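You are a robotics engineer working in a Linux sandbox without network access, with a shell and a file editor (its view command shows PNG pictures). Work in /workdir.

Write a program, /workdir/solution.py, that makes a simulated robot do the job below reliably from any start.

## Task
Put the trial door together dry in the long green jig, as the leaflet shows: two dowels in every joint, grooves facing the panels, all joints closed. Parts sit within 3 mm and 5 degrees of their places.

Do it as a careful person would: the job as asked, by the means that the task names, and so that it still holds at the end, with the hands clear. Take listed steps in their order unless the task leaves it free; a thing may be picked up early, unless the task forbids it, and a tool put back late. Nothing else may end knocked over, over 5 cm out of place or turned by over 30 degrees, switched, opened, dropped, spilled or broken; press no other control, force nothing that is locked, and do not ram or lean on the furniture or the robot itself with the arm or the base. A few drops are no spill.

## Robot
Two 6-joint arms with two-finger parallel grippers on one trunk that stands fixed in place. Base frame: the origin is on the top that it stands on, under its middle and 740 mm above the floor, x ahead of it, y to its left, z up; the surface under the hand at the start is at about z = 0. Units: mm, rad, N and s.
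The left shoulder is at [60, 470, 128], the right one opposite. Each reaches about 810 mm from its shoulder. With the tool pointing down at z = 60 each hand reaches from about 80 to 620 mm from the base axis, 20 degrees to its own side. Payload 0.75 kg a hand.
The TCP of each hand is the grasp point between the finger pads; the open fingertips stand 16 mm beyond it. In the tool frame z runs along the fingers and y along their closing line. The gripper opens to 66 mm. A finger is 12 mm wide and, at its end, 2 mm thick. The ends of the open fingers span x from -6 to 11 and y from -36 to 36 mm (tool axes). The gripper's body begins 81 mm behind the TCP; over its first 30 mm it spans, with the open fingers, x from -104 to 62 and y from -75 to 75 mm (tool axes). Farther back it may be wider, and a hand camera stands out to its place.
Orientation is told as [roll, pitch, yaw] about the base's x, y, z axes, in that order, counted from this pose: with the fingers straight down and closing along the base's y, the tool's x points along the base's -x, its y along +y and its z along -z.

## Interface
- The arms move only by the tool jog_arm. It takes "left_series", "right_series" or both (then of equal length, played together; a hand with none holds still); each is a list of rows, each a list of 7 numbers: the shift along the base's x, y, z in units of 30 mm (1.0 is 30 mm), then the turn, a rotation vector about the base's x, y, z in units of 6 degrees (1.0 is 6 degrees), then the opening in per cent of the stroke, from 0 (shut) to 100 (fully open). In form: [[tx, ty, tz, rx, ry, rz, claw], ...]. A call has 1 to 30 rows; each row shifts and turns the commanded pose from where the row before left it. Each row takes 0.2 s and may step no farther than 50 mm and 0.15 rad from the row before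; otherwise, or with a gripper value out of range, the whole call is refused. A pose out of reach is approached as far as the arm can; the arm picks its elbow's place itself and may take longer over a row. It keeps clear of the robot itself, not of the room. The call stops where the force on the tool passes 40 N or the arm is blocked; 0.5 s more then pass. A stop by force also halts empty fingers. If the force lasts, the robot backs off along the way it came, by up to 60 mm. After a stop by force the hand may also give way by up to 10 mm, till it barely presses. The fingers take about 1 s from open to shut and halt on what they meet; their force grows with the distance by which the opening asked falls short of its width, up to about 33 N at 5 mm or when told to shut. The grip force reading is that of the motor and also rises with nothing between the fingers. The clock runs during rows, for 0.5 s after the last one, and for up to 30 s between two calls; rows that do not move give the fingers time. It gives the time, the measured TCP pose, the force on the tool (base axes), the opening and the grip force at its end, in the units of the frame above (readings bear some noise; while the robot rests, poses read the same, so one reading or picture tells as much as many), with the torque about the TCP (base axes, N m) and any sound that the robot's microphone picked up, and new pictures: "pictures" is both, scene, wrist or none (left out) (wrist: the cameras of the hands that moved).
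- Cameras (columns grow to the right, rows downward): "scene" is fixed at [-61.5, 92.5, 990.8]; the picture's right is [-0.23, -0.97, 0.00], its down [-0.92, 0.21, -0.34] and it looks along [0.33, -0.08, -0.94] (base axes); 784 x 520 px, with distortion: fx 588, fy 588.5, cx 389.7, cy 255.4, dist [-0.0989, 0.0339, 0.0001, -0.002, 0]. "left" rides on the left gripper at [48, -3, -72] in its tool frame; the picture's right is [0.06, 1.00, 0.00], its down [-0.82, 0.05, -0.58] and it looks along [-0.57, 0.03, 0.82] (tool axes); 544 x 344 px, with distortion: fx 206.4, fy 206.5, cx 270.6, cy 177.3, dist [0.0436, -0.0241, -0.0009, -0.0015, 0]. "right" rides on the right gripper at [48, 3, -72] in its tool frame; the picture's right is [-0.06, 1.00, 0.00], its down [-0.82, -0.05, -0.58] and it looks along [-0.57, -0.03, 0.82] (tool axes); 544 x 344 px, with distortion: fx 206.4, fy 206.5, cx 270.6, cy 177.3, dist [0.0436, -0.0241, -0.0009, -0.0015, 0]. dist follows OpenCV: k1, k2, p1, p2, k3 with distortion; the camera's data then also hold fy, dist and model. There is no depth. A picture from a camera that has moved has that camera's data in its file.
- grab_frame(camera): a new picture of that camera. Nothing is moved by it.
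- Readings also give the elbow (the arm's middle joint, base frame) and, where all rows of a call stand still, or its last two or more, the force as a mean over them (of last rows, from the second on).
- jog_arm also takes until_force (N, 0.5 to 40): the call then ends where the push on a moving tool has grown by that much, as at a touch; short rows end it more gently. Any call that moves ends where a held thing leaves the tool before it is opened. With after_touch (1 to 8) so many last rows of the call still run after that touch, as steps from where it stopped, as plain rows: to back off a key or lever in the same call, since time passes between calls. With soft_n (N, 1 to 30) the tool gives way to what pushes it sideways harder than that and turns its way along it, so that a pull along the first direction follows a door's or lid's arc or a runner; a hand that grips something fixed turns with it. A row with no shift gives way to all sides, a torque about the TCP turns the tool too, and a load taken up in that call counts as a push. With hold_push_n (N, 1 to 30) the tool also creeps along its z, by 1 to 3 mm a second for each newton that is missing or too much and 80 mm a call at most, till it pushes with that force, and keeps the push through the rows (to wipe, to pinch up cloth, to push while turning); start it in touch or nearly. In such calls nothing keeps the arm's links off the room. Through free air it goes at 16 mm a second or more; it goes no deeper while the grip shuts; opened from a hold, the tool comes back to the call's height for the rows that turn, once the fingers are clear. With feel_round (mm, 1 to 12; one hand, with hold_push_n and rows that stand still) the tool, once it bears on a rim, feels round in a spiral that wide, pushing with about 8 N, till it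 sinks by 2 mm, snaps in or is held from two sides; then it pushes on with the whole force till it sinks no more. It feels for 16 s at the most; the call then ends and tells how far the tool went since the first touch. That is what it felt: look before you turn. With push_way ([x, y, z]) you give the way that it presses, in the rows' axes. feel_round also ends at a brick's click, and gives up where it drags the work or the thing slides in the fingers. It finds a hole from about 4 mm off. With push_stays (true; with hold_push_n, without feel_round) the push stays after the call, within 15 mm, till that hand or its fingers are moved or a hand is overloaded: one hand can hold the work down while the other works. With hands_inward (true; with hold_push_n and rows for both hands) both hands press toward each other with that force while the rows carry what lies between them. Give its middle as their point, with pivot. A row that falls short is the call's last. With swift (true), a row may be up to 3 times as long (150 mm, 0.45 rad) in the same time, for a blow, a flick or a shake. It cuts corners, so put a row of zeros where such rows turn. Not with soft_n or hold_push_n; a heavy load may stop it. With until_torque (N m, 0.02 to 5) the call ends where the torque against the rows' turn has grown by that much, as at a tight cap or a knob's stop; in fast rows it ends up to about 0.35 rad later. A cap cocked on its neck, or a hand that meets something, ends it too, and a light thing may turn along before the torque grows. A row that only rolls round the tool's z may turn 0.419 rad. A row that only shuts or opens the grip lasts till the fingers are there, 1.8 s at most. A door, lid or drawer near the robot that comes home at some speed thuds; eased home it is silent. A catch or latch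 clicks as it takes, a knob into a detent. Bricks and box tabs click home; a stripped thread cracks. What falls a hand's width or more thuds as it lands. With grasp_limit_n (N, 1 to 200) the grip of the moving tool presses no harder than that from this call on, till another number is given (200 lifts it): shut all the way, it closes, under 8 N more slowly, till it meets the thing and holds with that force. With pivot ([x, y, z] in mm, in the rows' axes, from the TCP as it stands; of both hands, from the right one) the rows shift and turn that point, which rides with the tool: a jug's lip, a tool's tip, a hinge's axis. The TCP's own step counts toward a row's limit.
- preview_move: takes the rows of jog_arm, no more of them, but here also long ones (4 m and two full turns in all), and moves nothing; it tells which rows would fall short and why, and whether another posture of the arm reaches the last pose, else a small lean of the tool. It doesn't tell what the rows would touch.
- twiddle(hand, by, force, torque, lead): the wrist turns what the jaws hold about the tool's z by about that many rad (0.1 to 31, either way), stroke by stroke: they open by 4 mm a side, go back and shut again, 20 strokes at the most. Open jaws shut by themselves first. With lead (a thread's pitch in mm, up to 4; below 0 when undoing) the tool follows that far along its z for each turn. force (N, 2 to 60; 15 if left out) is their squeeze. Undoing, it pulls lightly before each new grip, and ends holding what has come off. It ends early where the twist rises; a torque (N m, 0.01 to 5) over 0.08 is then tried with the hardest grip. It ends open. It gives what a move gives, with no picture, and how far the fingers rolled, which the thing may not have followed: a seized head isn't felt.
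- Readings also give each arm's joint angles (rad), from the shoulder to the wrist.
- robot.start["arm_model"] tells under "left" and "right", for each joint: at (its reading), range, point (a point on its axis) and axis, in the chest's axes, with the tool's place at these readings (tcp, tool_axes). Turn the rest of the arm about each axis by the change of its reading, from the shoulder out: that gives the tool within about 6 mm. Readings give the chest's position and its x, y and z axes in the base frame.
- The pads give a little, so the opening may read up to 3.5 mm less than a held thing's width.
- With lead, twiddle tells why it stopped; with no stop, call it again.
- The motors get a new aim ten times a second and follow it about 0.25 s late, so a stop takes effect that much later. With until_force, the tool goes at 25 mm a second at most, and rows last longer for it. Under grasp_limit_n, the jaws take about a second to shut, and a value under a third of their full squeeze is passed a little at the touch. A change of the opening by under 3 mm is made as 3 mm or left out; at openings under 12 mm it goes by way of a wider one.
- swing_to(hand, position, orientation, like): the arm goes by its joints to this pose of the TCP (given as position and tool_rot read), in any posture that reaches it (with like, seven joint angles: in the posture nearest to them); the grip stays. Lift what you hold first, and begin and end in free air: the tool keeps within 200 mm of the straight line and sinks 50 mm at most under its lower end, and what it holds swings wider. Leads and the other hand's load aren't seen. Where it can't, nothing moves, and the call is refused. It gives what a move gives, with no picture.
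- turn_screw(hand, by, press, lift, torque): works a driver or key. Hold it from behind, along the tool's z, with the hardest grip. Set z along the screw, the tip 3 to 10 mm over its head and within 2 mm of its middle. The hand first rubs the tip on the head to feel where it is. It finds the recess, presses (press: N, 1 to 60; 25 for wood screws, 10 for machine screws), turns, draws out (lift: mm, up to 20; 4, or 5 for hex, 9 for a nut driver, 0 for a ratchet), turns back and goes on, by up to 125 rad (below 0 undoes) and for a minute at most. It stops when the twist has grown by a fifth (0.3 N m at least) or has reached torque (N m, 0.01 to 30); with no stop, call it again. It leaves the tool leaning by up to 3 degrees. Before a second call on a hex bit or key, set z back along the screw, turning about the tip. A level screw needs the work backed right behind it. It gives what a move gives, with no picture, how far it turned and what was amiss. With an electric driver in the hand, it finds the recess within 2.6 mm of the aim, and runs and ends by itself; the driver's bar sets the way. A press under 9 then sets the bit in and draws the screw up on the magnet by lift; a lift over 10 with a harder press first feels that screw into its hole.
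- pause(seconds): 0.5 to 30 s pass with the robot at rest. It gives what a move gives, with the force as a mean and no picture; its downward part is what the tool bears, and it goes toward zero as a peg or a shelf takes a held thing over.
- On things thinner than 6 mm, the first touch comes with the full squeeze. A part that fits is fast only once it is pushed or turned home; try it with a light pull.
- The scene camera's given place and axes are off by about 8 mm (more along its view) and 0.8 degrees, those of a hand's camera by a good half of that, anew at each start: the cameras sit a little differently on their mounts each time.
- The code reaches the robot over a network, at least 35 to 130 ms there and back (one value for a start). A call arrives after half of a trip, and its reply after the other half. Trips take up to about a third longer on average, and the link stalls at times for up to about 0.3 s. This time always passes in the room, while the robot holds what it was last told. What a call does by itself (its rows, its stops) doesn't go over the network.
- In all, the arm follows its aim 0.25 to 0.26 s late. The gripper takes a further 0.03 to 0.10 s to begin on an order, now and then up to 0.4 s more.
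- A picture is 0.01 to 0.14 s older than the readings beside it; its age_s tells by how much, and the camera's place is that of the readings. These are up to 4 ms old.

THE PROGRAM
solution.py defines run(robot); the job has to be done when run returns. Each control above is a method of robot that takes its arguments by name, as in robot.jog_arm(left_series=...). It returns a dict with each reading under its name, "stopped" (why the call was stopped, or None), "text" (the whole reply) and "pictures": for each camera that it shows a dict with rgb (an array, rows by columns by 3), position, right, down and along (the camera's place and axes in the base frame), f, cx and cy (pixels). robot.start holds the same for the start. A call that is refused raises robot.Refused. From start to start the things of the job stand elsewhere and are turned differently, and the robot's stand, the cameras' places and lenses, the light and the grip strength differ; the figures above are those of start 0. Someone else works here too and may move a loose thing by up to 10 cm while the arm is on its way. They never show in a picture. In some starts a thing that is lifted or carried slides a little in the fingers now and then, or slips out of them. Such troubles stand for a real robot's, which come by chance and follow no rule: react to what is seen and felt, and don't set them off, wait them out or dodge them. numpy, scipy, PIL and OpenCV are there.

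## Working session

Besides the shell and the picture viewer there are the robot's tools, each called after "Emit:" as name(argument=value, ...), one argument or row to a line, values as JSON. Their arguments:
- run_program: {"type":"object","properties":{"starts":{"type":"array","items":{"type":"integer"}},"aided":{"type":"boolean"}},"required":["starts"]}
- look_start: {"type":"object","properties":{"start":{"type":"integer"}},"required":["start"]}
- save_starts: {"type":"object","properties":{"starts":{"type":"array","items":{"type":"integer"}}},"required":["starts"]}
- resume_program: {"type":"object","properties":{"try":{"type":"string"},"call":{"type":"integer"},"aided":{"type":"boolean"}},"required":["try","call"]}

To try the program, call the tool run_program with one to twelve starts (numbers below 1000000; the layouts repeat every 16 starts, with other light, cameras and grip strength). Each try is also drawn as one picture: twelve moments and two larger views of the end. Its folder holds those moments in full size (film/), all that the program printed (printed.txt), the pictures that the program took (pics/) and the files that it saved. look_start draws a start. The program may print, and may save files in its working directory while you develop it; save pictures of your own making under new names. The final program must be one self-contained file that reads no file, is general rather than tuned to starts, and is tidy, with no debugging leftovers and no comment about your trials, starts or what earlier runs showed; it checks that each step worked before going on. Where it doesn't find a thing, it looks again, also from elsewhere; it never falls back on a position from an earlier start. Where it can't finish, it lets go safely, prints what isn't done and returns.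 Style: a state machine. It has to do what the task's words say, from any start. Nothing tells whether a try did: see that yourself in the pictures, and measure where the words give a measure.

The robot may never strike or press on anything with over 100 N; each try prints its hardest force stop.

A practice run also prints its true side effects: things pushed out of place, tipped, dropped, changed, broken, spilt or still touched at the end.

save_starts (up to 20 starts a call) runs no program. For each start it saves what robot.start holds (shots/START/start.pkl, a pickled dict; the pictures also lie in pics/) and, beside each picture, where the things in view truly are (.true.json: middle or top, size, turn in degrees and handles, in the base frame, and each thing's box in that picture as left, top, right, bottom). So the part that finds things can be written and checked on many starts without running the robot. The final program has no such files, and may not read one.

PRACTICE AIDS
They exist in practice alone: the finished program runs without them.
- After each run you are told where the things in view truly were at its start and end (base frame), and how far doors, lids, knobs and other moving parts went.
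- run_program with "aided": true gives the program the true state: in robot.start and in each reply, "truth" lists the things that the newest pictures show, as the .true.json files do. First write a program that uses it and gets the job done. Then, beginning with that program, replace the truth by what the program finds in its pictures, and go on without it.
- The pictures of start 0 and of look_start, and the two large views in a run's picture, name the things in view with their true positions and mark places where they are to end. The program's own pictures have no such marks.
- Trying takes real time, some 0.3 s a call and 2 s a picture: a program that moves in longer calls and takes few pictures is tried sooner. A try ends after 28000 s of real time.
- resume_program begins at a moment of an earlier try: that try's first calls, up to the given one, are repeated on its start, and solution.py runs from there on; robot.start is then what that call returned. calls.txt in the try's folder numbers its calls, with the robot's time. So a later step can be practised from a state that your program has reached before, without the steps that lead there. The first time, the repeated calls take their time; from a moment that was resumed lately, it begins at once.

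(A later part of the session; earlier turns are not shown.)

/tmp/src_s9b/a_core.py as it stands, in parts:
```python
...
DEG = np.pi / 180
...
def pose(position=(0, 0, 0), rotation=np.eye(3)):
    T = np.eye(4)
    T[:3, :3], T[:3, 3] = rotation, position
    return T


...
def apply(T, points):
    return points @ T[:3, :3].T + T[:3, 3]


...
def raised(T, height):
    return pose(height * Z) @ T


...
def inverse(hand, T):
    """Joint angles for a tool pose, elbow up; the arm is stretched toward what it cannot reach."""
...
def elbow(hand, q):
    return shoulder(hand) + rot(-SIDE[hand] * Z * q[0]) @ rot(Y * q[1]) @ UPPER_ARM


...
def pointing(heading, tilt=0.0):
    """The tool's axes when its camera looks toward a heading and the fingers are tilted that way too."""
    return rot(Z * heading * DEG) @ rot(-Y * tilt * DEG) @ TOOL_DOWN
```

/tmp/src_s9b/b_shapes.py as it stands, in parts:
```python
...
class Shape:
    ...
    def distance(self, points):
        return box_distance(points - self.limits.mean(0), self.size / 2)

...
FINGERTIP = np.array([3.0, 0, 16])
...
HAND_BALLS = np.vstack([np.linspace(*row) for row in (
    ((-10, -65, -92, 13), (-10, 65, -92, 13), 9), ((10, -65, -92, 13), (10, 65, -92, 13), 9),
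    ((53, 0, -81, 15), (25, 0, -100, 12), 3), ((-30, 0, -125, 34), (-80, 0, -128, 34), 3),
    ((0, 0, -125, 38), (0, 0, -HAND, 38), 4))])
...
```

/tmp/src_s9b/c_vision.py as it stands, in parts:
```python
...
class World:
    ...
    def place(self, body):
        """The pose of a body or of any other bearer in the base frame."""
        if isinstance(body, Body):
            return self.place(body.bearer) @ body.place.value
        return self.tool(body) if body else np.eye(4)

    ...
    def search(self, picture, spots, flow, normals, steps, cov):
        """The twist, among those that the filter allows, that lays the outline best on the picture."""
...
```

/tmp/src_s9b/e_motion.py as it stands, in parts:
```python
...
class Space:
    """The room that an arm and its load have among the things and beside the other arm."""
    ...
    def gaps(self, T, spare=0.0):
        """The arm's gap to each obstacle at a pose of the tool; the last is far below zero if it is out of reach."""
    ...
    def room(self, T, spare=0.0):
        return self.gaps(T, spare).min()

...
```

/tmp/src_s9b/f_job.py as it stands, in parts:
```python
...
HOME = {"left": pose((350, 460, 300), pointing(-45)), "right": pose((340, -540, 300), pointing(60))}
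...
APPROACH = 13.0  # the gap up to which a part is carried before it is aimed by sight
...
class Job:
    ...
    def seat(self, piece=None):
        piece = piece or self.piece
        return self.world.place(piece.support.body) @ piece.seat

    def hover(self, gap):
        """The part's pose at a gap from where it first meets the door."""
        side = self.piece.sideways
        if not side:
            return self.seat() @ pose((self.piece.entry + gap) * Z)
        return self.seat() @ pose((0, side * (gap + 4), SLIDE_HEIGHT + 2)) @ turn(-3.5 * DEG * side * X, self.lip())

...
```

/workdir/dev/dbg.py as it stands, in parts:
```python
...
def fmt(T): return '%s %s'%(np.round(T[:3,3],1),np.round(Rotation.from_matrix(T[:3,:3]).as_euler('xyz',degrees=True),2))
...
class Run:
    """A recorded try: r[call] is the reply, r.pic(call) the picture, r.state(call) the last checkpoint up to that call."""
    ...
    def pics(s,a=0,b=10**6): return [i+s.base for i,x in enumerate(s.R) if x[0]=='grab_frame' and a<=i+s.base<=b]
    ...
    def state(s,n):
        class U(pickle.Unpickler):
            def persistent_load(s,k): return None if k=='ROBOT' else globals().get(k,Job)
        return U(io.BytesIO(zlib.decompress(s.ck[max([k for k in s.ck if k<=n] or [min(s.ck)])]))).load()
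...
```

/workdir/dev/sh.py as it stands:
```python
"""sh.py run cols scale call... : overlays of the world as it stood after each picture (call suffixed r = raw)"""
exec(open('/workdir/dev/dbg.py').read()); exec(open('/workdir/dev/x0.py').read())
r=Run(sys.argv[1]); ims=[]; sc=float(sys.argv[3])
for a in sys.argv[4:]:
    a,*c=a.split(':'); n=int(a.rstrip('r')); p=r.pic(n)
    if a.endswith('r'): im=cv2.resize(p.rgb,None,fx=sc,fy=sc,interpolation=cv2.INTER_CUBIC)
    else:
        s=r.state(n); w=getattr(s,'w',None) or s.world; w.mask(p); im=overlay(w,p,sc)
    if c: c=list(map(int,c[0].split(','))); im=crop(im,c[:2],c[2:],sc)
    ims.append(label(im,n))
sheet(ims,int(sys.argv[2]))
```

```bash
cd /workdir && dev/lr 033_start27 740 1000 150 | grep  'stands\|press \|left at\|TROU\|lower [0[]' | cut -c1-130; echo; dev/lr 033_start22 940 1183 150 | grep  'stands\|press \|left at\|TROU\|lower [0[]' | cut -c1-130
```

```text
[745] stands [ 0.05 -0.05 9.33 0.08 0.15 0. ] [ 0.02 -0.08 -0.46 0.28 0.25 -0.48]
[745] ## press dowel in the left stile t=1614
[750] press left 3.0 0.0 10 [ 1.31 -1.52 1.1 ] [-1.9 1.8 0.09]
[751] press left 3.0 0.0 14 [ 0.26 -0.6 0.69] [-2.14 0.95 16.05]
[753] left at [-0.86 -0.14 1.13]
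[782] lower [ 0.19 -0.58 17.7 0.76 0.26 -0.11] [-1.8 1.98 0.23]
[783] lower 0 [ 0.93 -1.58 13.42 1.18 0.73 -0.12] [-2.01 2.15 0.07]
[789] stands [ 0.03 0.02 7.17 -0.01 -0.04 0. ] [-0.01 -0.02 -0.14 -0.18 0.22 -0.17]
[789] ## press dowel in the left stile t=1705
[793] press left 3.0 0.0 10 [ 0.14 -0.62 0.8 ] [-3.47 2.48 0.36]
[794] press left 3.0 0.0 14 [-0.12 -0.21 0.26] [-2.62 1.9 12.96]
[796] left at [-0.17 0.19 0.91]
[819] lower [ 0.33 -0.04 18.39 0.51 -0.14 -0.05] [-0.2 1.34 2.38]
[820] lower 0 [ 0.85 -0.11 15.7 0.72 -0.13 -0.05] [-3.43 5. 2.9 ]
[826] stands [ 0.1 0.01 13.96 0.33 0.32 -0. ] [ 0.03 -0. -0.36 -0.19 0.21 0.2 ]
[826] ## press dowel in the muntin t=1787
[830] press left 6.5 0.0 10 [ 0.91 -1.65 15.01] [ 0.21 -0.73 13.44]
[831] press left 6.5 0.0 14 [0.88 1.31 4.4 ] [-1.81 2.76 -0.27]
[832] press left 6.5 0.0 18 [ 1.71 -0.1 -23.49] [-2.29 2.85 -1.08]
[833] left at [ 0.93 -0.05 -22.9 ]
[835] TROUBLE press the fingers found nothing to press on
[835] ## press dowel in the muntin t=1816
[839] press left 6.5 0.0 10 [ 1.28 -1.28 -0.07] [-1.68 2.42 -0.94]
[841] left at [-0.26 0.57 -0.92]
[866] lower [ 0.41 0.03 18.78 -0.47 -0.95 0.63] [-3.74 5.3 -0.05]
[867] lower 0 [ 0.66 -0.13 16.51 -0.26 -0.74 0.59] [-0.61 0.63 5.43]
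[873] stands [ 1.04 -0.05 14.7 0.15 -0.36 -0.01] [ 0.52 0.09 -0.49 0.28 4.3 0.05]
[873] ## press dowel in the muntin t=1890
[877] press left 6.5 0.0 10 [ 1.03 -0.64 14. ] [-4.01 5.65 5.43]
[878] press left 6.5 0.0 14 [ 2.52 -0.16 5.63] [-3.36 4.99 6.71]
[879] press left 6.5 0.0 18 [1.88 0.16 0.78] [ 0.57 1.46 18.76]
[881] left at [-0.73 0.55 1.48]
[903] lower [ 0.86 0.14 16.75 0.62 -0.73 -0.25] [ 4.61 5.39 11.05]
[904] lower 0 [ 1.49 0.79 14.85 0.39 -0.71 -0.25] [0.71 0.08 9.39]
[910] stands [ 1.08 0.08 14.76 -0.18 -0.45 0.02] [ 0.51 0.01 0.16 -0.28 4.39 0.45]
[910] ## press dowel in the right stile t=1972
[914] press right 6.5 0.0 10 [ 1.5 1.02 14.47] [ 0.25 -0.72 11.21]
[915] press right 6.5 0.0 14 [ 3.42 1.05 13.28] [ 2.87 1.24 19.1 ]
[916] press right 6.5 0.0 18 [ 1.55 -0.73 10.63] [-4.19 -7.75 13.16]
[917] press right 6.5 0.0 21 [-0.6 0.23 2.71] [ 3.13 1.78 20.56]
[918] press right 6.5 0.0 24 [-0.54 0.37 1.03] [ 6.64 3.97 34.94]
[919] press right 6.5 0.0 26 [-3.16 0.39 0.83] [-2.24 -4.21 25.6 ]
[921] left at [-0.71 1.15 1.74]
[950] lower [ 0.7 -0.96 19.02 0.81 -0.69 -0.31] [-4.55 -5.56 0.45]
[951] lower 0 [ 1.65 -0.79 16.34 0.52 -0.44 -0.37] [ 0.01 -0.84 8.5 ]
[957] stands [ 1.47 0.23 16.53 0.02 -0.5 0.01] [ 0.41 0.16 0.47 -0.88 5.24 0.12]
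[957] ## press dowel in the right stile t=2084
[961] press right 6.1 0.0 10 [ 1.23 0.28 16.31] [-0.99 -1.74 9.93]
[962] press right 6.1 0.0 14 [ 1.29 1.44 15.83] [-1.77 -3.41 14.1 ]
[963] press right 6.1 0.0 18 [ 0.92 0.79 15.36] [-2.46 -5.45 16.15]
[964] press right 6.1 0.0 21 [ 2.43 1.1 14.59] [ 3.8 2.49 25.4 ]
[965] press right 6.1 0.0 24 [ 0.96 2.7 -13.29] [-6.74 -7.86 -3.84]
[966] left at [ 0.04 2.36 -12.13]
[968] TROUBLE press the fingers found nothing to press on
[968] ## press dowel in the right stile t=2126
[972] press right 6.1 0.0 10 [1.94 1.94 3.14] [-0.01 -0.87 1.43]
[973] press right 6.1 0.0 14 [ 1.42 2.03 -14.44] [1.29 1.54 3.79]
[974] left at [ 0.96 1.64 -14.13]
[976] TROUBLE press the fingers found nothing to press on
[976] ## press dowel in the right stile t=2148
[980] press right 6.1 0.0 10 [ 1.2 2.38 -0.08] [-5.64 -7.4 -4.61]
[982] left at [ 0.03 -0.88 0.17]
[998] TROUBLE straighten the fingers did not close on the part

[940] lower 0 [ 1.72 -1.5 12.22 1.23 1.12 0.01] [-1.92 2.79 -0.24]
[946] stands [ 0.03 0.02 6.54 -0.63 0.06 0. ] [ 0.3 0.35 -0.95 0.15 0.17 0.84]
[946] ## press dowel in the left stile t=1889
[952] press left 3.0 0.0 10 [ 2.88 -0.69 1.44] [ 1.53 -1.62 7.93]
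[953] press left 3.0 0.0 14 [-0.33 -0.18 1.16] [-1.94 2.21 14.48]
[954] press left 3.0 0.0 18 [-2.69 -0.04 1.09] [-3.17 2.76 16.21]
[956] left at [ 0.23 -0.5 1.31]
[984] lower [ 0.47 -0.51 17.98 0.13 0.29 0.11] [-1.52 1.27 0.21]
[985] lower 0 [ 1.64 -0.63 14.32 0.5 0.67 0.06] [0. 0.17 2.41]
[991] stands [ 0.04 0.01 9.2 0.02 0.24 -0. ] [-0.03 0.01 -0.07 -0.08 0.2 -0.13]
[991] ## press dowel in the left stile t=1991
[996] press left 3.0 0.0 10 [ 2.13 -0.77 0.86] [ 1.16 -1.46 2.21]
[997] press left 3.0 0.0 14 [-0.49 -0.59 0.17] [ 0.31 -0.94 17.17]
[999] left at [-0.25 0.72 0.38]
[1026] lower [ 0.01 -0.61 17.64 0.3 0.81 -0.31] [-3.04 5.2 -0.07]
[1027] lower 0 [ 0.03 -1.09 15.5 0.48 0.91 -0.37] [-4.11 5.98 3.08]
[1033] stands [ 0. -0.11 15.32 0.75 0.38 0. ] [-0.02 0. -0.47 0.21 -0.12 0. ]
[1033] ## press dowel in the muntin t=2082
[1037] press left 6.5 0.0 10 [ 1.78 -1.81 15.19] [ 3.44 -5.03 15.62]
[1038] press left 6.5 0.0 14 [ 0.62 2.42 13.98] [ 0.18 0.08 10.45]
[1039] press left 6.5 0.0 18 [ 2.11 -0.47 1.34] [-0.66 1.26 12.43]
[1040] press left 6.5 0.0 21 [-1.02 -0.06 1.02] [-5.55 8.19 16.91]
[1042] left at [0.59 0.08 1.56]
[1065] lower [-0.29 -0.82 17.85 -0.03 1.16 0.34] [-5.1 6.72 -2.68]
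[1066] lower 0 [-0.6 -0.86 15.55 0.31 1.47 0.29] [-6.41 8.86 0.48]
[1072] stands [ 0.04 -0.14 15.72 0.16 0.83 0.01] [-0.06 -0.1 -0.79 0.46 0.08 -0.13]
[1072] ## press dowel in the muntin t=2176
[1076] press left 6.5 0.0 10 [-0.09 -1.8 15.81] [ 4.98 -8.53 19.79]
[1077] press left 6.5 0.0 14 [0.21 0.37 4.44] [ 1.56 -2.54 2.98]
[1078] press left 6.5 0.0 18 [ 2.51 1.39 -20.73] [-0.44 -0.49 1.13]
[1079] left at [ 2.57 1.45 -20.73]
[1081] TROUBLE press the fingers found nothing to press on
[1081] ## press dowel in the muntin t=2206
[1086] press left 6.5 0.0 10 [ 2.18 -2.28 -0.42] [ 0.66 -0.97 1.82]
[1088] left at [-1.06 1.5 -0.99]
[1114] lower [ 0.55 0.71 18.08 0.67 -0.38 -0.26] [-4.19 -5.32 -0.7 ]
[1115] lower 0 [ 2.1 0.63 15.73 0.38 -0.41 -0.37] [-1.53 -3.06 4.83]
[1121] stands [ 0.99 0.11 14.11 -0.4 -0.23 0.03] [ 0.3 0.08 -0.25 -0.33 4.23 0.66]
[1121] ## press dowel in the right stile t=2283
[1127] press right 6.1 0.0 10 [ 2.95 0.67 13.56] [ 4.15 3.91 15.78]
[1128] press right 6.1 0.0 14 [2.57 0.35 8.74] [ 2.69 0.87 15.96]
[1129] press right 6.1 0.0 18 [1.27 0.35 0.8 ] [ 3.73 2.58 19.28]
[1130] press right 6.1 0.0 21 [-2.04 -0.57 0.6 ] [-0.81 -2.56 21.63]
[1132] left at [ 0.27 -0.35 1.38]
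[1159] lower [-0.27 0.25 18.42 0.33 0.1 -0.15] [-3.82 -5.52 -0.43]
[1160] lower 0 [ 0.18 -0.13 15.56 -0.16 0.38 -0.18] [-2.97 -4.4 4.1 ]
[1166] stands [ 1.1 0.22 15.44 -0.83 -0.09 0.06] [ 0.25 0.02 0.27 -0.57 4.11 0.08]
[1166] ## press dowel in the right stile t=2382
[1171] press right 4.6 0.0 10 [ 2.16 1.08 15.26] [ 2.7 2.8 14.6]
[1172] press right 4.6 0.0 14 [ 0.68 0.73 14.67] [-1.8 -2.84 13.59]
[1173] press right 4.6 0.0 18 [ 1.03 0.66 14.3 ] [ 1.99 0.88 21.79]
[1174] press right 4.6 0.0 21 [ 0.89 0.36 13.82] [ 1.46 0.26 22.32]
[1175] press right 4.6 0.0 24 [ 0.9 -0.29 13.28] [-2.48 -4.75 20.25]
[1176] press right 4.6 0.0 26 [ 0.73 -0.63 12.69] [-2.03 -4.31 22.06]
[1177] press right 4.6 0.0 26 [ 3.53 -1.4 4.66] [-2.04 -5.68 16.7 ]
[1178] press right 4.6 0.0 26 [ 2.44 -1.02 -0. ] [-1.02 -4.58 24.58]
[1180] left at [-0.2 -0.57 0.68]
```

```bash
cd /workdir && python3 - <<'E'
exec(open('dev/dbg.py').read())
r=Run('033_start22'); print(r.pics(1040,1210))
E
python3 dev/sh.py 033_start22 2 1.7 1186 1187 1200 1201
```

```text
[1048, 1053, 1058, 1059, 1063, 1064, 1071, 1072, 1093, 1100, 1105, 1106, 1112, 1113, 1120, 1121, 1138, 1143, 1148, 1149, 1153, 1154, 1157, 1158, 1165, 1166, 1186, 1187, 1188, 1189, 1200, 1201, 1208, 1209, 1210]
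```

View /workdir/pics/a.png

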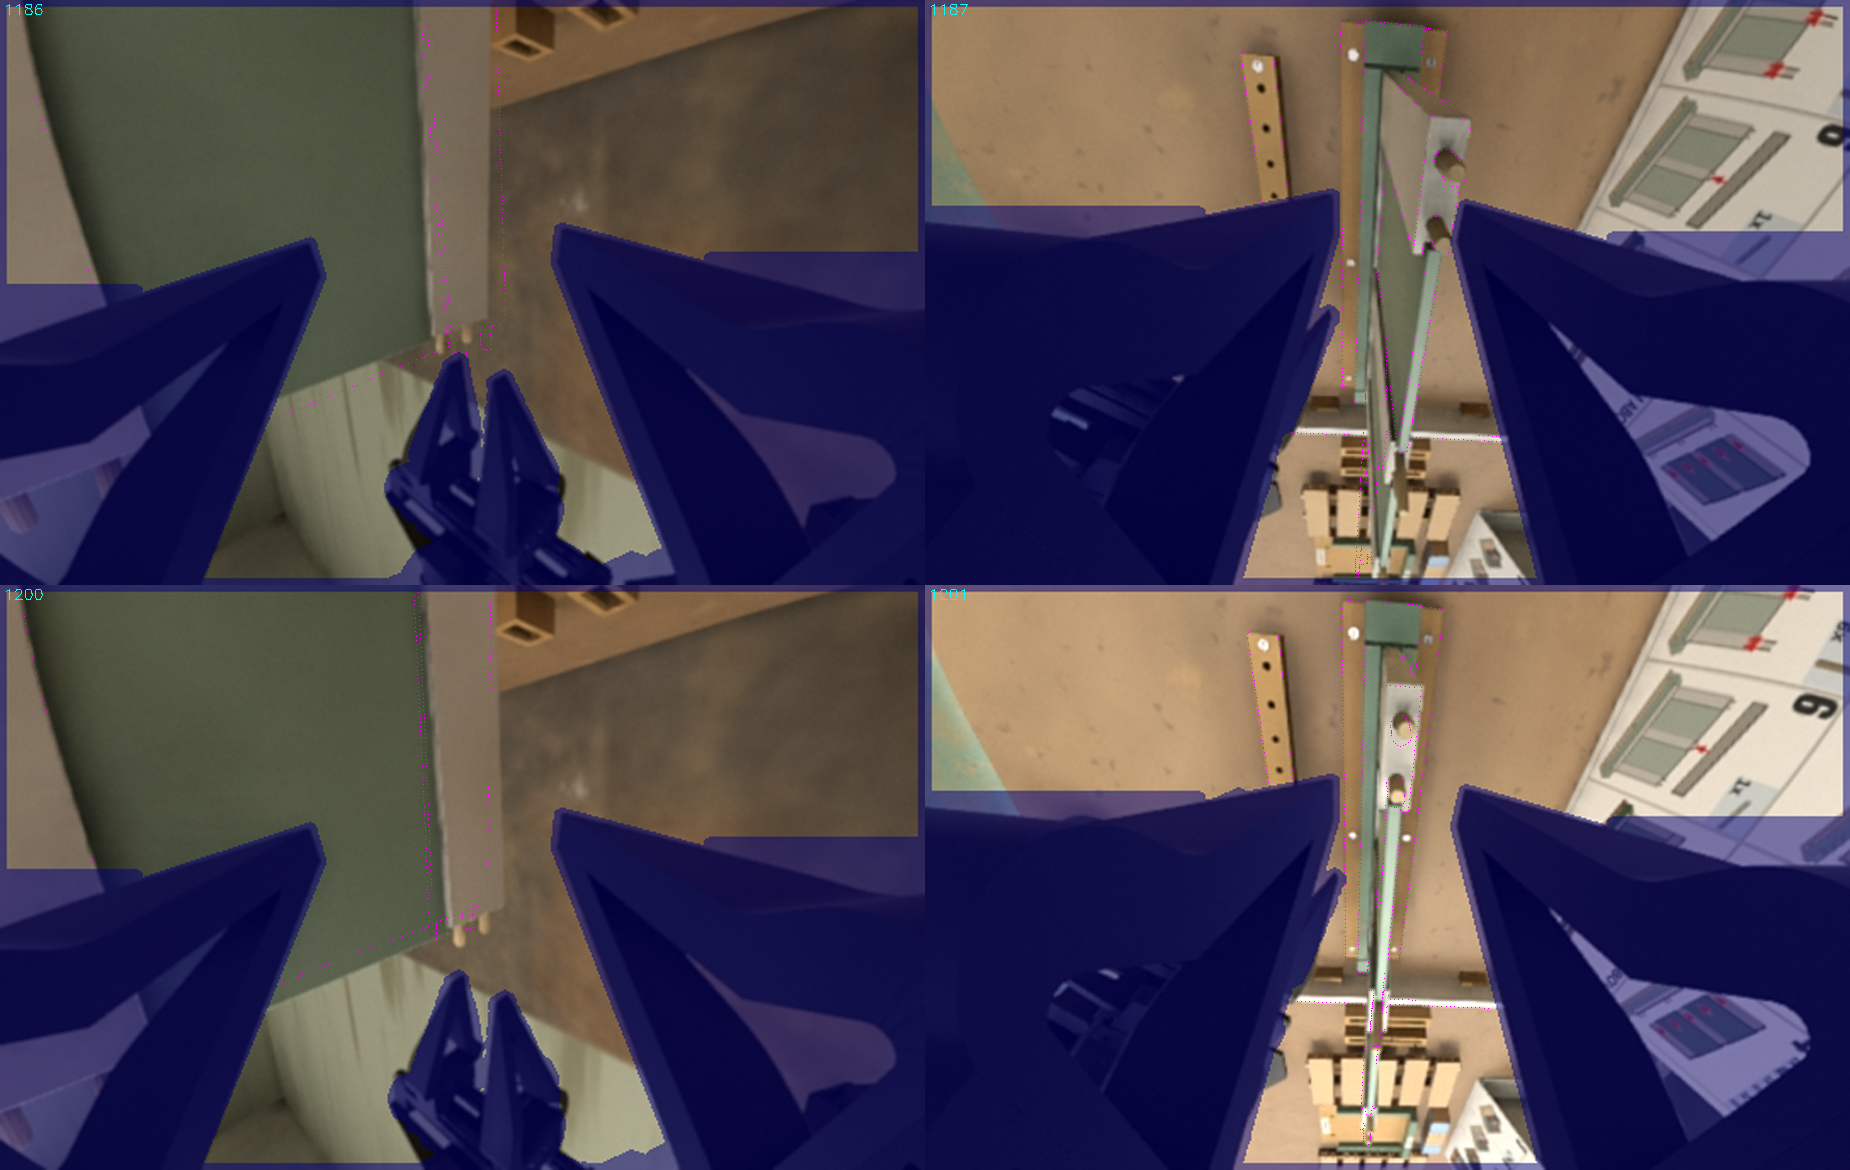

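```bash
cd /workdir && python3 dev/sh.py 033_start22 4 6 1189r:275,50,38,45 1201r:275,50,38,45 1189r:268,130,38,45 1201r:268,130,38,45 1189:275,50,38,45 1201:275,50,38,45 1189:268,130,38,45 1201:268,130,38,45
```

```text
(no output)
```

View /workdir/pics/a.png

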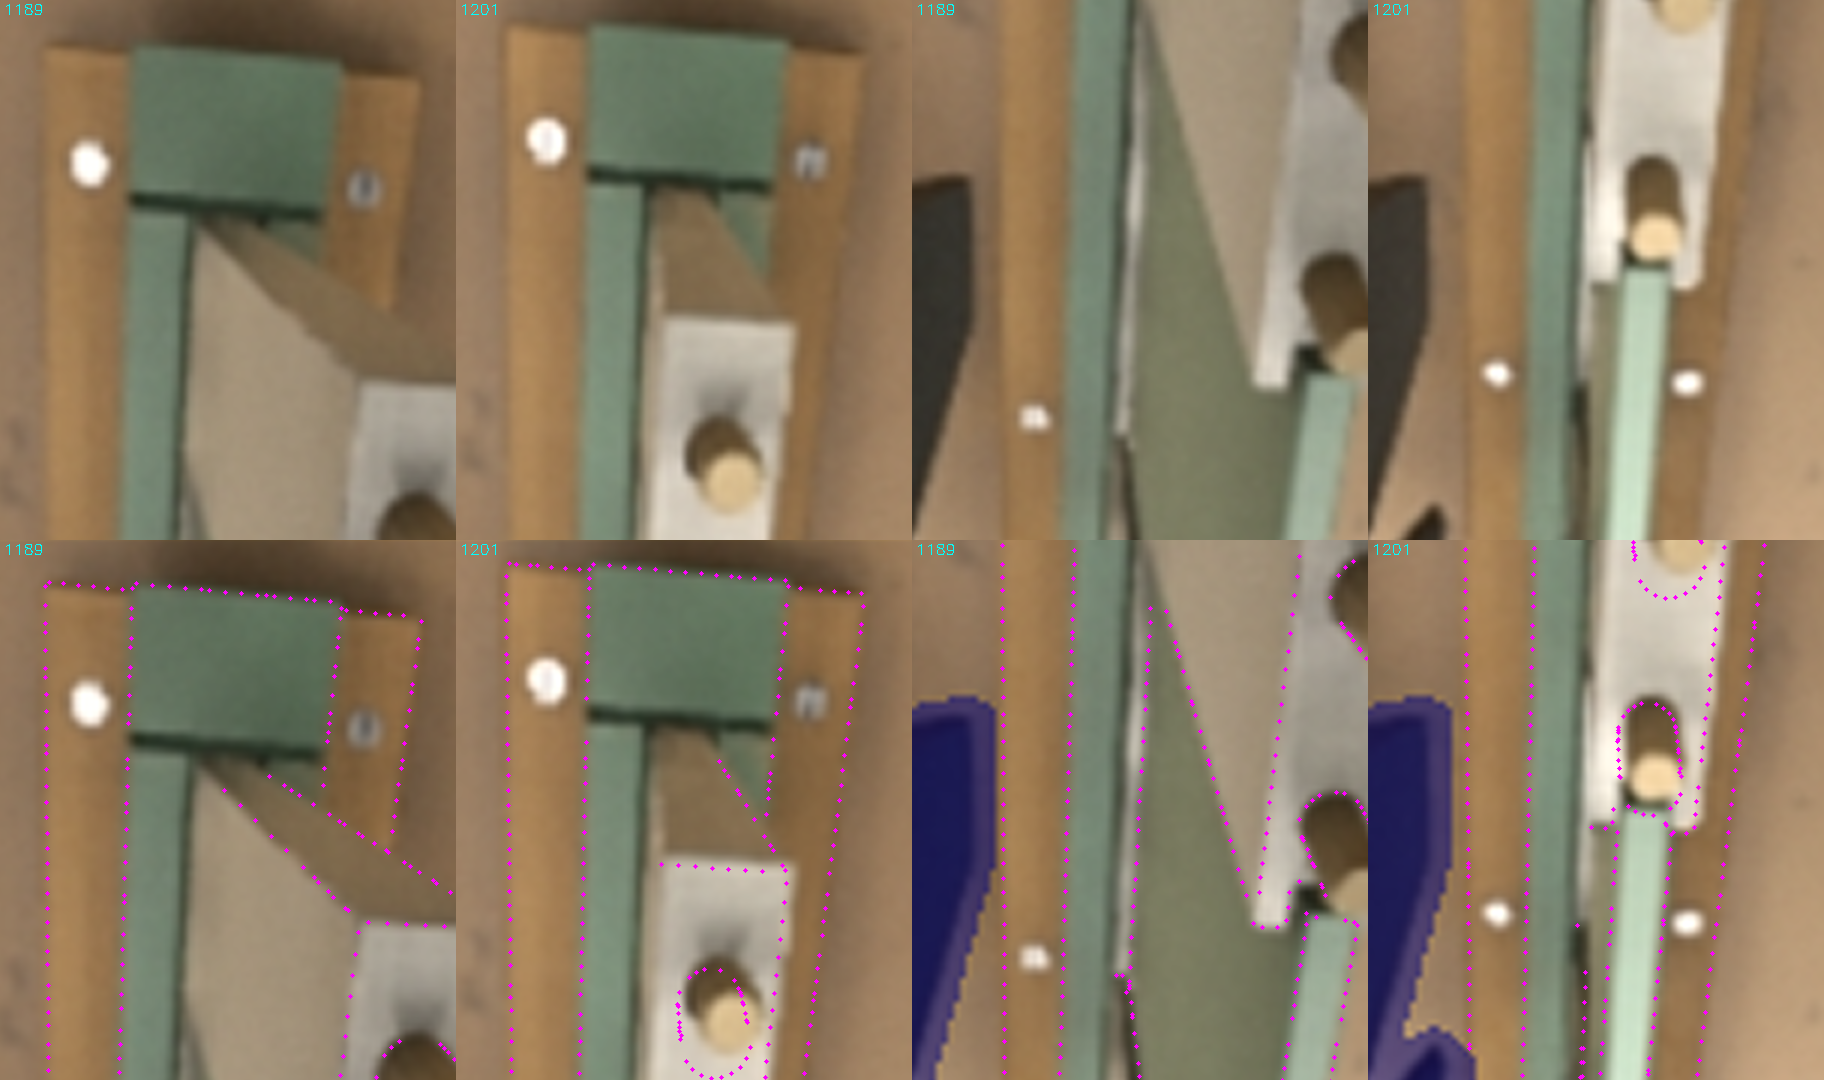

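```bash
cd /workdir && cat dev/low.py; python3 dev/low.py 033 '^(muntin|left stile|right stile|dowel in)' | cut -c1-190; grep -c 'TROUBLE lower' runs/033_start*/log.txt
```

```text
import re,sys,glob
import numpy as np
pat=sys.argv[2]
for f in sorted(glob.glob('/workdir/runs/%s_start*/log.txt'%sys.argv[1])):
    name=None; row=''
    for l in open(f,errors='ignore'):
        m=re.match(r'\[(\d+)\] CHECKPOINT (\w+) (.*) t=',l)
        if m and m[2]=='lower':
            if row: print(row)
            name=m[3]; row='%s:%s %s|'%(f.split('start')[1].split('/')[0],m[1],''.join(w[0] for w in name.split())) if re.search(pat,name) else ''
        if not row: continue
        v=re.findall(r'\[([-\d. ]+)\]',l.split(' ',1)[1]) if ' ' in l else []
        if '  lower' in l:
            a=np.array(v[0].split(),float); row+=(' (%.1f %.1f)'%tuple(a[:2]) if 'lower [' in l else '')+' %.1f'%a[2]
        if '  press ' in l: row+=' p%.1f'%float(v[0].split()[2])
        if '  pushed ' in l: row+=' u%.1f'%float(v[0].split()[2])
        if '  seen ' in l: row+=' S%.1f'%float(v[0].split()[2])
        if 'RESULT' in l and 'dowel' not in l: row+=' R%.1f'%float(v[0].split()[2])
        if m and m[2]=='choose': print(row[:170]); row=''
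    if row: print(row[:170])
16:372 rs| (-0.6 -0.4) 18.9 14.9 u15.3 S16.7 R15.7 p13.7 p10.4 p4.5 p0.5 R0.1
16:865 m| (0.6 -0.6) 18.9 17.4 u16.1 u12.9 u12.3 S13.5 R12.9 p10.1 p3.0 p0.7 R0.8
17:317 ls| (0.1 -0.5) 18.1 17.9 u15.8 u12.3 u9.3 u6.7 S8.1 R8.0 p8.9 p6.8 p1.8 p1.2 p1.1 R0.1
17:502 m| (0.1 -0.5) 19.2 16.8 u15.9 S16.6 R16.3 p13.5 p7.8 p0.4 R-0.3
19:369 rs| (0.4 -0.6) 18.4 15.7 u14.8 S15.0 R14.7 p12.3 p6.6 p0.5 R0.1
19:523 m| (-0.0 0.3) 18.4 16.1 u15.8 S17.1 R16.4 p13.1 p13.3 p6.5 p0.1 R0.1
20:323 rs| (-0.3 0.3) 18.1 16.0 u15.8 S14.5 R14.6 p11.3 p4.2 p-0.0 R0.1
20:479 m| (0.6 -0.1) 21.2 18.7 15.5 u14.8 S16.4 R15.7 p12.7 p9.4 p0.5 R0.2
21:309 ls| (-0.1 1.0) 17.8 17.0 u14.5 u10.8 u9.4 u5.2 S6.8 R7.0 p6.4 p2.1 p0.4 R0.1
22:347 ls| (-0.2 -0.3) 18.0 15.8 u13.7 u6.9 u6.4 S7.1 R6.9 p5.0 p0.3 R-0.0
22:712 m| (-0.1 -1.1) 18.0 15.4 u14.5 S14.9 R14.5 p12.7 p4.3 p0.7 R0.1
22:884 rs| (0.3 -0.6) 21.0 18.3 16.5 u15.7 S16.4 R15.6 p13.0 p8.4 p0.1 R0.0
22:938 ditls| (0.8 -0.9) 16.7 12.2 p1.4 p1.2 p1.1
22:983 ditls| (0.5 -0.5) 18.0 14.3 p0.9 p0.2
22:1025 ditm| (0.0 -0.6) 17.6 15.5 p15.2 p14.0 p1.3 p1.0
22:1064 ditm| (-0.3 -0.8) 17.9 15.6 p15.8 p4.4 p-20.7 p-0.4
22:1113 ditrs| (0.6 0.7) 18.1 15.7 p13.6 p8.7 p0.8 p0.6
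22:1158 ditrs| (-0.3 0.2) 18.4 15.6 p15.3 p14.7 p14.3 p13.8 p13.3 p12.7 p4.7 p-0.0
24:318 ls| (0.4 -0.4) 18.1 16.2 u13.5 u7.1 u6.4 S7.9 R7.4 p3.9 p0.3 R0.1
24:449 m| (0.2 0.1) 20.8 20.6 20.3
24:463 m| (-0.5 -0.7) 20.1 18.0 u17.2 S18.2 R17.5 p14.6 p11.6 p11.3 p5.0 p0.5 R0.1
26:331 rs| (0.6 0.5) 17.7 16.1 u15.6 S15.8 R15.7 p13.3 p10.6 p4.3 p0.5 R0.4
26:554 m| (-0.0 0.2) 19.9 16.8 u16.5 S17.4 R16.7 p14.7 p14.0 p11.1 p7.0 p-0.1 R0.3
27:321 ls| (-0.5 0.4) 18.0 16.9 u15.5 u12.9 u12.3 S13.6 R13.4 p13.5 p12.2 p10.7 p7.4 p1.5 p0.1 R0.1
27:479 m| (0.2 -0.6) 18.1 16.0 u15.1 S16.5 R15.5 p11.1 p0.4 R0.1
27:685 rs| (0.1 -1.4) 21.8 18.1 u16.9 u13.9 u13.7 S14.5 R14.2 p12.0 p6.8 p0.9 p0.8 R0.2
27:737 ditls| (-0.1 -1.1) 18.0 14.7 p1.1 p0.7
27:781 ditls| (0.2 -0.6) 17.7 13.4 p0.8 p0.3
27:818 ditm| (0.3 -0.0) 18.4 15.7 p15.0 p4.4 p-23.5 p-0.1
27:865 ditm| (0.4 0.0) 18.8 16.5 p14.0 p5.6 p0.8
27:902 ditrs| (0.9 0.1) 16.8 14.8 p14.5 p13.3 p10.6 p2.7 p1.0 p0.8
27:949 ditrs| (0.7 -1.0) 19.0 16.3 p16.3 p15.8 p15.4 p14.6 p-13.3 p3.1 p-14.4 p-0.1
28:331 ls| (-0.0 0.4) 17.8 17.4 u15.0 u12.8 u8.4 u6.8 S8.7 R8.5 p7.9 p3.5 p0.5 R-0.1
30:313 ls| (0.3 0.5) 18.2 15.5 u13.2 u6.8 u6.4 S7.1 R6.9 p3.8 p0.2 R0.0
30:433 m| (0.1 0.4) 18.0 15.4 u14.8 S15.3 R14.8 p10.4 p0.3 R-0.0
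runs/033_start16/log.txt:6
runs/033_start17/log.txt:0
runs/033_start19/log.txt:8
runs/033_start20/log.txt:0
runs/033_start21/log.txt:0
runs/033_start22/log.txt:14
runs/033_start23/log.txt:0
runs/033_start24/log.txt:1
runs/033_start26/log.txt:0
runs/033_start27/log.txt:0
runs/033_start28/log.txt:9
runs/033_start30/log.txt:0
```

```bash
cd /workdir && python3 dev/low.py 033 '^dowel under' | cut -c1-150 | awk 'NR%2'
```

```text
16:95 dutls| (-0.2 -0.9) 12.9 12.8 p11.8 p9.7 p5.0 p1.9 p1.8
16:173 dutm| (0.6 0.7) 12.7 10.0 p7.7 p1.7 p1.5
16:284 dutrs| (0.7 0.8) 13.6 12.5 p12.4 p9.0 p4.2 p1.7 p1.6
17:77 dutls| (-0.3 -0.3) 12.7 11.8 p10.5 p7.9 p3.6 p2.1 p2.0
17:161 dutm| (0.1 -0.1) 12.4 12.4 p12.0 p6.3 p2.9 p1.1 p1.0
17:238 dutrs| (0.2 -0.2) 13.3 11.8 p8.7 p1.3 p0.3
19:104 dutls| (-0.4 -0.7) 12.9 12.6 p10.5 p5.7 p1.3 p1.1
19:180 dutm| (0.3 -0.1) 12.5 12.2 p10.4 p2.7 p1.0 p0.8
19:280 dutrs| (-0.0 -0.2) 12.6 12.6 p11.3 p10.2 p8.0 p1.9 p1.7
20:82 dutls| (0.1 -0.6) 12.4 11.8 p8.9 p2.1 p1.6 p1.5
20:162 dutm| (0.2 -0.7) 12.3 11.9 p11.8 p3.8 p1.1 p0.9
20:236 dutrs| (0.5 -0.3) 12.7 12.6 p9.6 p4.3 p1.3 p1.2
21:86 dutls| (0.5 -0.6) 12.9 12.6 p10.3 p6.9 p1.2 p1.2
21:165 dutm| (-0.1 0.1) 12.6 11.6 p9.7 p4.5 p0.8
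21:237 dutrs| (0.3 -0.3) 12.3 12.2 p10.2 p4.6 p1.7 p1.3 p1.4
22:89 dutls| (0.4 -1.2) 13.2 13.1 p13.0 p12.4 p10.2 p9.7 p3.7 p2.0 p1.9
22:192 dutm| (0.2 -0.9) 12.7 12.6 p13.6 p10.2 p4.4 p2.0 p1.9
22:272 dutrs| (-0.2 -0.1) 12.7 12.6 p12.3 p8.6 p1.6 p1.2
23:84 dutls| (0.4 -0.6) 13.7 13.2 12.8 p11.0 p6.0 p1.9 p1.9
23:164 dutm| (-0.1 -0.2) 13.2 12.9 p10.7 p5.2 p1.5 p1.2 p1.1
23:246 dutrs| (0.7 0.6) 13.0 12.9 p11.3 p9.4 p4.1 p1.5 p1.4
24:117 dutls| (0.3 -0.8) 12.8 12.3 p12.1 p9.9 p4.1 p1.5 p1.6
24:199 dutm| (0.5 0.0) 12.5 12.6 p13.3 p12.9 p10.3 p2.8 p1.2 p1.0
24:273 dutrs| (0.0 0.1) 12.7 11.7 p11.1 p5.2 p2.5 p1.8 p1.7
26:133 dutls| (1.1 -0.6) 13.4 13.2 13.2 p13.4 p10.0 p6.4 p1.2 p1.2
26:208 dutm| (0.3 -0.5) 12.4 12.2 p10.5 p6.5 p1.2 p0.9
26:292 dutrs| (0.1 -0.4) 12.1 11.9 p11.3 p9.8 p5.3 p1.5 p1.2
27:119 dutls| (0.3 -0.4) 12.6 12.5 p10.8 p8.2 p3.0 p1.3 p1.3
27:206 dutm| (0.0 0.1) 13.0 12.6 p11.4 p9.4 p3.2 p1.3 p1.1
27:286 dutrs| (0.1 -0.1) 12.8 11.7 p9.2 p2.8 p1.9 p1.9
28:131 dutls| (0.6 -0.9) 12.7 12.1 p10.6 p6.8 p1.7 p1.8
28:208 dutm| (0.2 0.6) 12.8 12.8 p12.4 p9.7 p4.5 p2.2 p1.8 p1.9
28:292 dutrs| (0.6 0.4) 13.1 12.7 p11.7 p8.8 p3.2 p2.0 p2.0
30:120 dutls| (0.5 -0.7) 13.3 12.3 p9.6 p7.8 p2.6 p0.9 p0.8
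30:200 dutm| (-0.1 -0.5) 12.5 12.2 p7.9 p1.0 p0.8
30:268 dutrs| (0.5 0.3) 12.8 12.8 p13.2 p6.8 p3.5 p2.1 p2.0
```

```bash
cd /workdir && cp -r src /tmp/src_s10a
python3 - <<'E'
exec(open('/workdir/dev/dbg.py').read())
def log(*a): print(*a)
def save(*a): pass
import re
for name in ('033_start17','033_start24'):
    r=Run(name); L=open(f'/workdir/runs/{name}/log.txt').read()
    n=int(re.search(r'\[(\d+)\] TROUBLE choose',L)[1]); ks=sorted(r.ck); print(name,n)
    j=r.state(n); w=j.world; print(j.state,j.piece.name,fmt(w.place(j.jig)),j.part and fmt(w.place(j.part)))
    hand='left'; shape=j.piece.shape; side=1; places=(j.hover(APPROACH),j.seat())
    space=Space(j.rig,hand,5.0,[j.part],[HOME['right']],28)
    for depth in (20,12):
      for tilt in range(39,66,3):
        grip=pose((0,0,180-depth),pointing(-90,tilt))@pose(-FINGERTIP); src=w.place(j.part)
        g=space.gaps(src@grip,4)
        print(depth,tilt,round((shape.distance(apply(grip,HAND_BALLS[:,:3]))-HAND_BALLS[:,3]).min(),1),[round(space.room(p@grip,7),1) for p in places],inverse(hand,places[0]@grip)/DEG,[round(space.room(raised(src@grip,u),4),1) for u in (0,50)],np.round(inverse(hand,src@grip)/DEG),elbow(hand,inverse(hand,src@grip))[1].round())
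E
```

```text
033_start17 682
search right stile [321.3  48.3  -1.8] [ 0.05  0.07 -0.6 ] [420.7 382.6   3.5] [-0.36  0.42 -0.95]
20 39 66.3 [np.float64(-1000.0), np.float64(5.9)] [ 61.37  50.77  11.31  16.54  86.26 -25.59] [np.float64(54.0), np.float64(54.0)] [  -7.    4.  103.   39.   82. -107.] 481.0
20 42 66.2 [np.float64(-1000.0), np.float64(0.6)] [ 60.89  50.97  11.31  18.12  83.49 -26.17] [np.float64(45.3), np.float64(45.3)] [  -9.    5.  104.   42.   83. -110.] 483.0
20 45 66.2 [np.float64(-1000.0), np.float64(-4.8)] [ 60.42  41.4   31.2   20.63  71.26 -30.41] [np.float64(37.1), np.float64(37.1)] [ -10.    6.  104.   45.   84. -112.] 486.0
20 48 66.4 [np.float64(23.6), np.float64(-10.3)] [ 59.96  37.33  40.08  23.36  64.41 -33.45] [np.float64(29.3), np.float64(29.3)] [ -11.    7.  105.   47.   85. -114.] 488.0
20 51 66.6 [np.float64(18.1), np.float64(-15.8)] [ 59.51  34.44  46.74  26.48  58.72 -36.64] [np.float64(21.9), np.float64(21.9)] [ -12.    7.  106.   50.   86. -116.] 491.0
20 54 66.7 [np.float64(12.5), np.float64(-17.5)] [ 59.08  32.18  52.24  30.07  53.72 -40.2 ] [np.float64(14.9), np.float64(14.9)] [ -13.    8.  106.   52.   87. -118.] 494.0
20 57 66.8 [np.float64(6.9), np.float64(-17.5)] [ 58.65  30.37  57.    34.21  49.22 -44.26] [np.float64(8.4), np.float64(8.4)] [ -14.    9.  107.   54.   88. -120.] 497.0
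20 60 67.0 [np.float64(1.3), np.float64(-17.5)] [ 58.25  28.9   61.2   38.99  45.21 -48.94] [np.float64(2.5), np.float64(2.5)] [ -15.   10.  107.   56.   89. -121.] 500.0
20 63 67.3 [np.float64(-4.4), np.float64(-17.5)] [ 57.87  27.72  64.95  44.52  41.67 -54.34] [np.float64(-1000.0), np.float64(-3.0)] [ -16.   12.  108.   59.   91. -123.] 503.0
12 39 70.1 [np.float64(-1000.0), np.float64(11.2)] [ 61.39  50.14  11.31  16.52  86.86 -25.39] [np.float64(53.9), np.float64(53.9)] [  -7.    4.  102.   39.   83. -106.] 480.0
12 42 70.3 [np.float64(-1000.0), np.float64(8.6)] [ 60.92  50.33  11.31  18.09  84.09 -25.95] [np.float64(45.3), np.float64(45.3)] [  -9.    5.  103.   42.   84. -109.] 483.0
12 45 70.6 [np.float64(-1000.0), np.float64(3.2)] [ 60.45  43.29  26.04  20.26  74.31 -29.19] [np.float64(37.0), np.float64(37.0)] [ -10.    5.  103.   44.   85. -111.] 485.0
12 48 71.0 [np.float64(31.5), np.float64(-2.3)] [ 59.99  38.28  36.81  22.93  66.53 -32.42] [np.float64(29.2), np.float64(29.2)] [ -11.    6.  104.   47.   86. -113.] 488.0
12 51 71.2 [np.float64(26.1), np.float64(-7.8)] [ 59.54  35.03  44.15  25.95  60.5  -35.59] [np.float64(21.8), np.float64(21.8)] [ -12.    7.  105.   49.   87. -115.] 490.0
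12 54 71.0 [np.float64(20.5), np.float64(-13.4)] [ 59.1   32.57  50.04  29.41  55.27 -39.07] [np.float64(14.9), np.float64(14.9)] [ -13.    8.  105.   52.   88. -117.] 493.0
12 57 71.0 [np.float64(14.9), np.float64(-17.5)] [ 58.68  30.61  55.06  33.39  50.62 -43.  ] [np.float64(8.4), np.float64(8.4)] [ -14.    9.  106.   54.   89. -118.] 496.0
12 60 71.1 [np.float64(9.2), np.float64(-17.5)] [ 58.28  29.03  59.45  37.99  46.45 -47.51] [np.float64(2.4), np.float64(2.4)] [ -15.   10.  106.   56.   90. -120.] 499.0
12 63 71.2 [np.float64(3.6), np.float64(-17.5)] [ 57.9   27.76  63.37  43.31  42.76 -52.7 ] [np.float64(-3.0), np.float64(-3.0)] [ -16.   11.  107.   59.   91. -122.] 502.0
033_start24 554
search right stile [323.9  50.    0. ] [-0.07  0.1  -0.21] [420.8 385.1   4.2] [-0.19  0.12 -0.31]
20 39 66.3 [np.float64(-1000.0), np.float64(5.9)] [ 61.03  50.64  11.31  16.59  86.27 -25.49] [np.float64(52.4), np.float64(52.4)] [  -8.    4.  104.   39.   82. -107.] 481.0
20 42 66.2 [np.float64(-1000.0), np.float64(0.6)] [ 60.56  50.85  11.31  18.16  83.5  -26.07] [np.float64(43.7), np.float64(43.7)] [  -9.    4.  104.   42.   82. -109.] 483.0
20 45 66.2 [np.float64(-1000.0), np.float64(-4.8)] [ 60.1   42.17  29.38  20.55  72.13 -29.97] [np.float64(35.5), np.float64(35.5)] [ -10.    5.  105.   45.   83. -112.] 486.0
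20 48 66.4 [np.float64(23.6), np.float64(-10.3)] [ 59.64  37.81  38.86  23.28  64.98 -33.08] [np.float64(27.6), np.float64(27.6)] [ -12.    6.  106.   47.   84. -114.] 488.0
20 51 66.6 [np.float64(18.1), np.float64(-15.8)] [ 59.19  34.79  45.75  26.37  59.18 -36.28] [np.float64(20.2), np.float64(20.2)] [ -13.    7.  106.   50.   85. -116.] 491.0
20 54 66.7 [np.float64(12.5), np.float64(-17.5)] [ 58.76  32.47  51.39  29.93  54.09 -39.82] [np.float64(13.2), np.float64(13.2)] [ -14.    8.  107.   52.   86. -118.] 494.0
20 57 66.8 [np.float64(6.9), np.float64(-17.5)] [ 58.34  30.61  56.24  34.03  49.54 -43.86] [np.float64(6.7), np.float64(6.7)] [ -15.    9.  107.   54.   88. -120.] 497.0
20 60 67.0 [np.float64(1.3), np.float64(-17.5)] [ 57.94  29.1   60.5   38.77  45.47 -48.5 ] [np.float64(0.7), np.float64(0.7)] [ -16.   10.  108.   57.   89. -121.] 500.0
20 63 67.3 [np.float64(-4.4), np.float64(-17.5)] [ 57.56  27.9   64.31  44.26  41.89 -53.86] [np.float64(-1000.0), np.float64(-4.8)] [ -16.   11.  108.   59.   90. -123.] 503.0
12 39 70.1 [np.float64(-1000.0), np.float64(11.2)] [ 61.06  50.01  11.31  16.57  86.87 -25.29] [np.float64(52.4), np.float64(52.4)] [  -8.    3.  103.   39.   83. -106.] 480.0
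12 42 70.3 [np.float64(-1000.0), np.float64(8.6)] [ 60.59  50.2   11.31  18.12  84.1  -25.85] [np.float64(43.7), np.float64(43.7)] [  -9.    4.  103.   42.   83. -108.] 483.0
12 45 70.6 [np.float64(-1000.0), np.float64(3.2)] [ 60.12  44.44  23.46  20.17  75.53 -28.63] [np.float64(35.4), np.float64(35.4)] [ -10.    5.  104.   44.   84. -111.] 485.0
12 48 71.0 [np.float64(31.5), np.float64(-2.3)] [ 59.66  38.84  35.41  22.84  67.19 -32.02] [np.float64(27.6), np.float64(27.6)] [ -12.    5.  105.   47.   85. -113.] 488.0
12 51 71.2 [np.float64(26.1), np.float64(-7.8)] [ 59.22  35.43  43.08  25.84  60.99 -35.22] [np.float64(20.1), np.float64(20.1)] [ -13.    6.  105.   50.   86. -115.] 490.0
12 54 71.0 [np.float64(20.5), np.float64(-13.4)] [ 58.78  32.88  49.14  29.27  55.67 -38.69] [np.float64(13.2), np.float64(13.2)] [ -14.    7.  106.   52.   87. -117.] 493.0
12 57 71.0 [np.float64(14.9), np.float64(-17.5)] [ 58.37  30.87  54.27  33.22  50.95 -42.6 ] [np.float64(6.7), np.float64(6.7)] [ -15.    8.  106.   54.   89. -118.] 496.0
12 60 71.1 [np.float64(9.2), np.float64(-17.5)] [ 57.97  29.25  58.74  37.79  46.73 -47.08] [np.float64(0.7), np.float64(0.7)] [ -16.    9.  107.   57.   90. -120.] 499.0
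12 63 71.2 [np.float64(3.6), np.float64(-17.5)] [ 57.59  27.95  62.7   43.06  43.   -52.23] [np.float64(-4.8), np.float64(-4.8)] [ -16.   10.  108.   59.   91. -122.] 502.0
```

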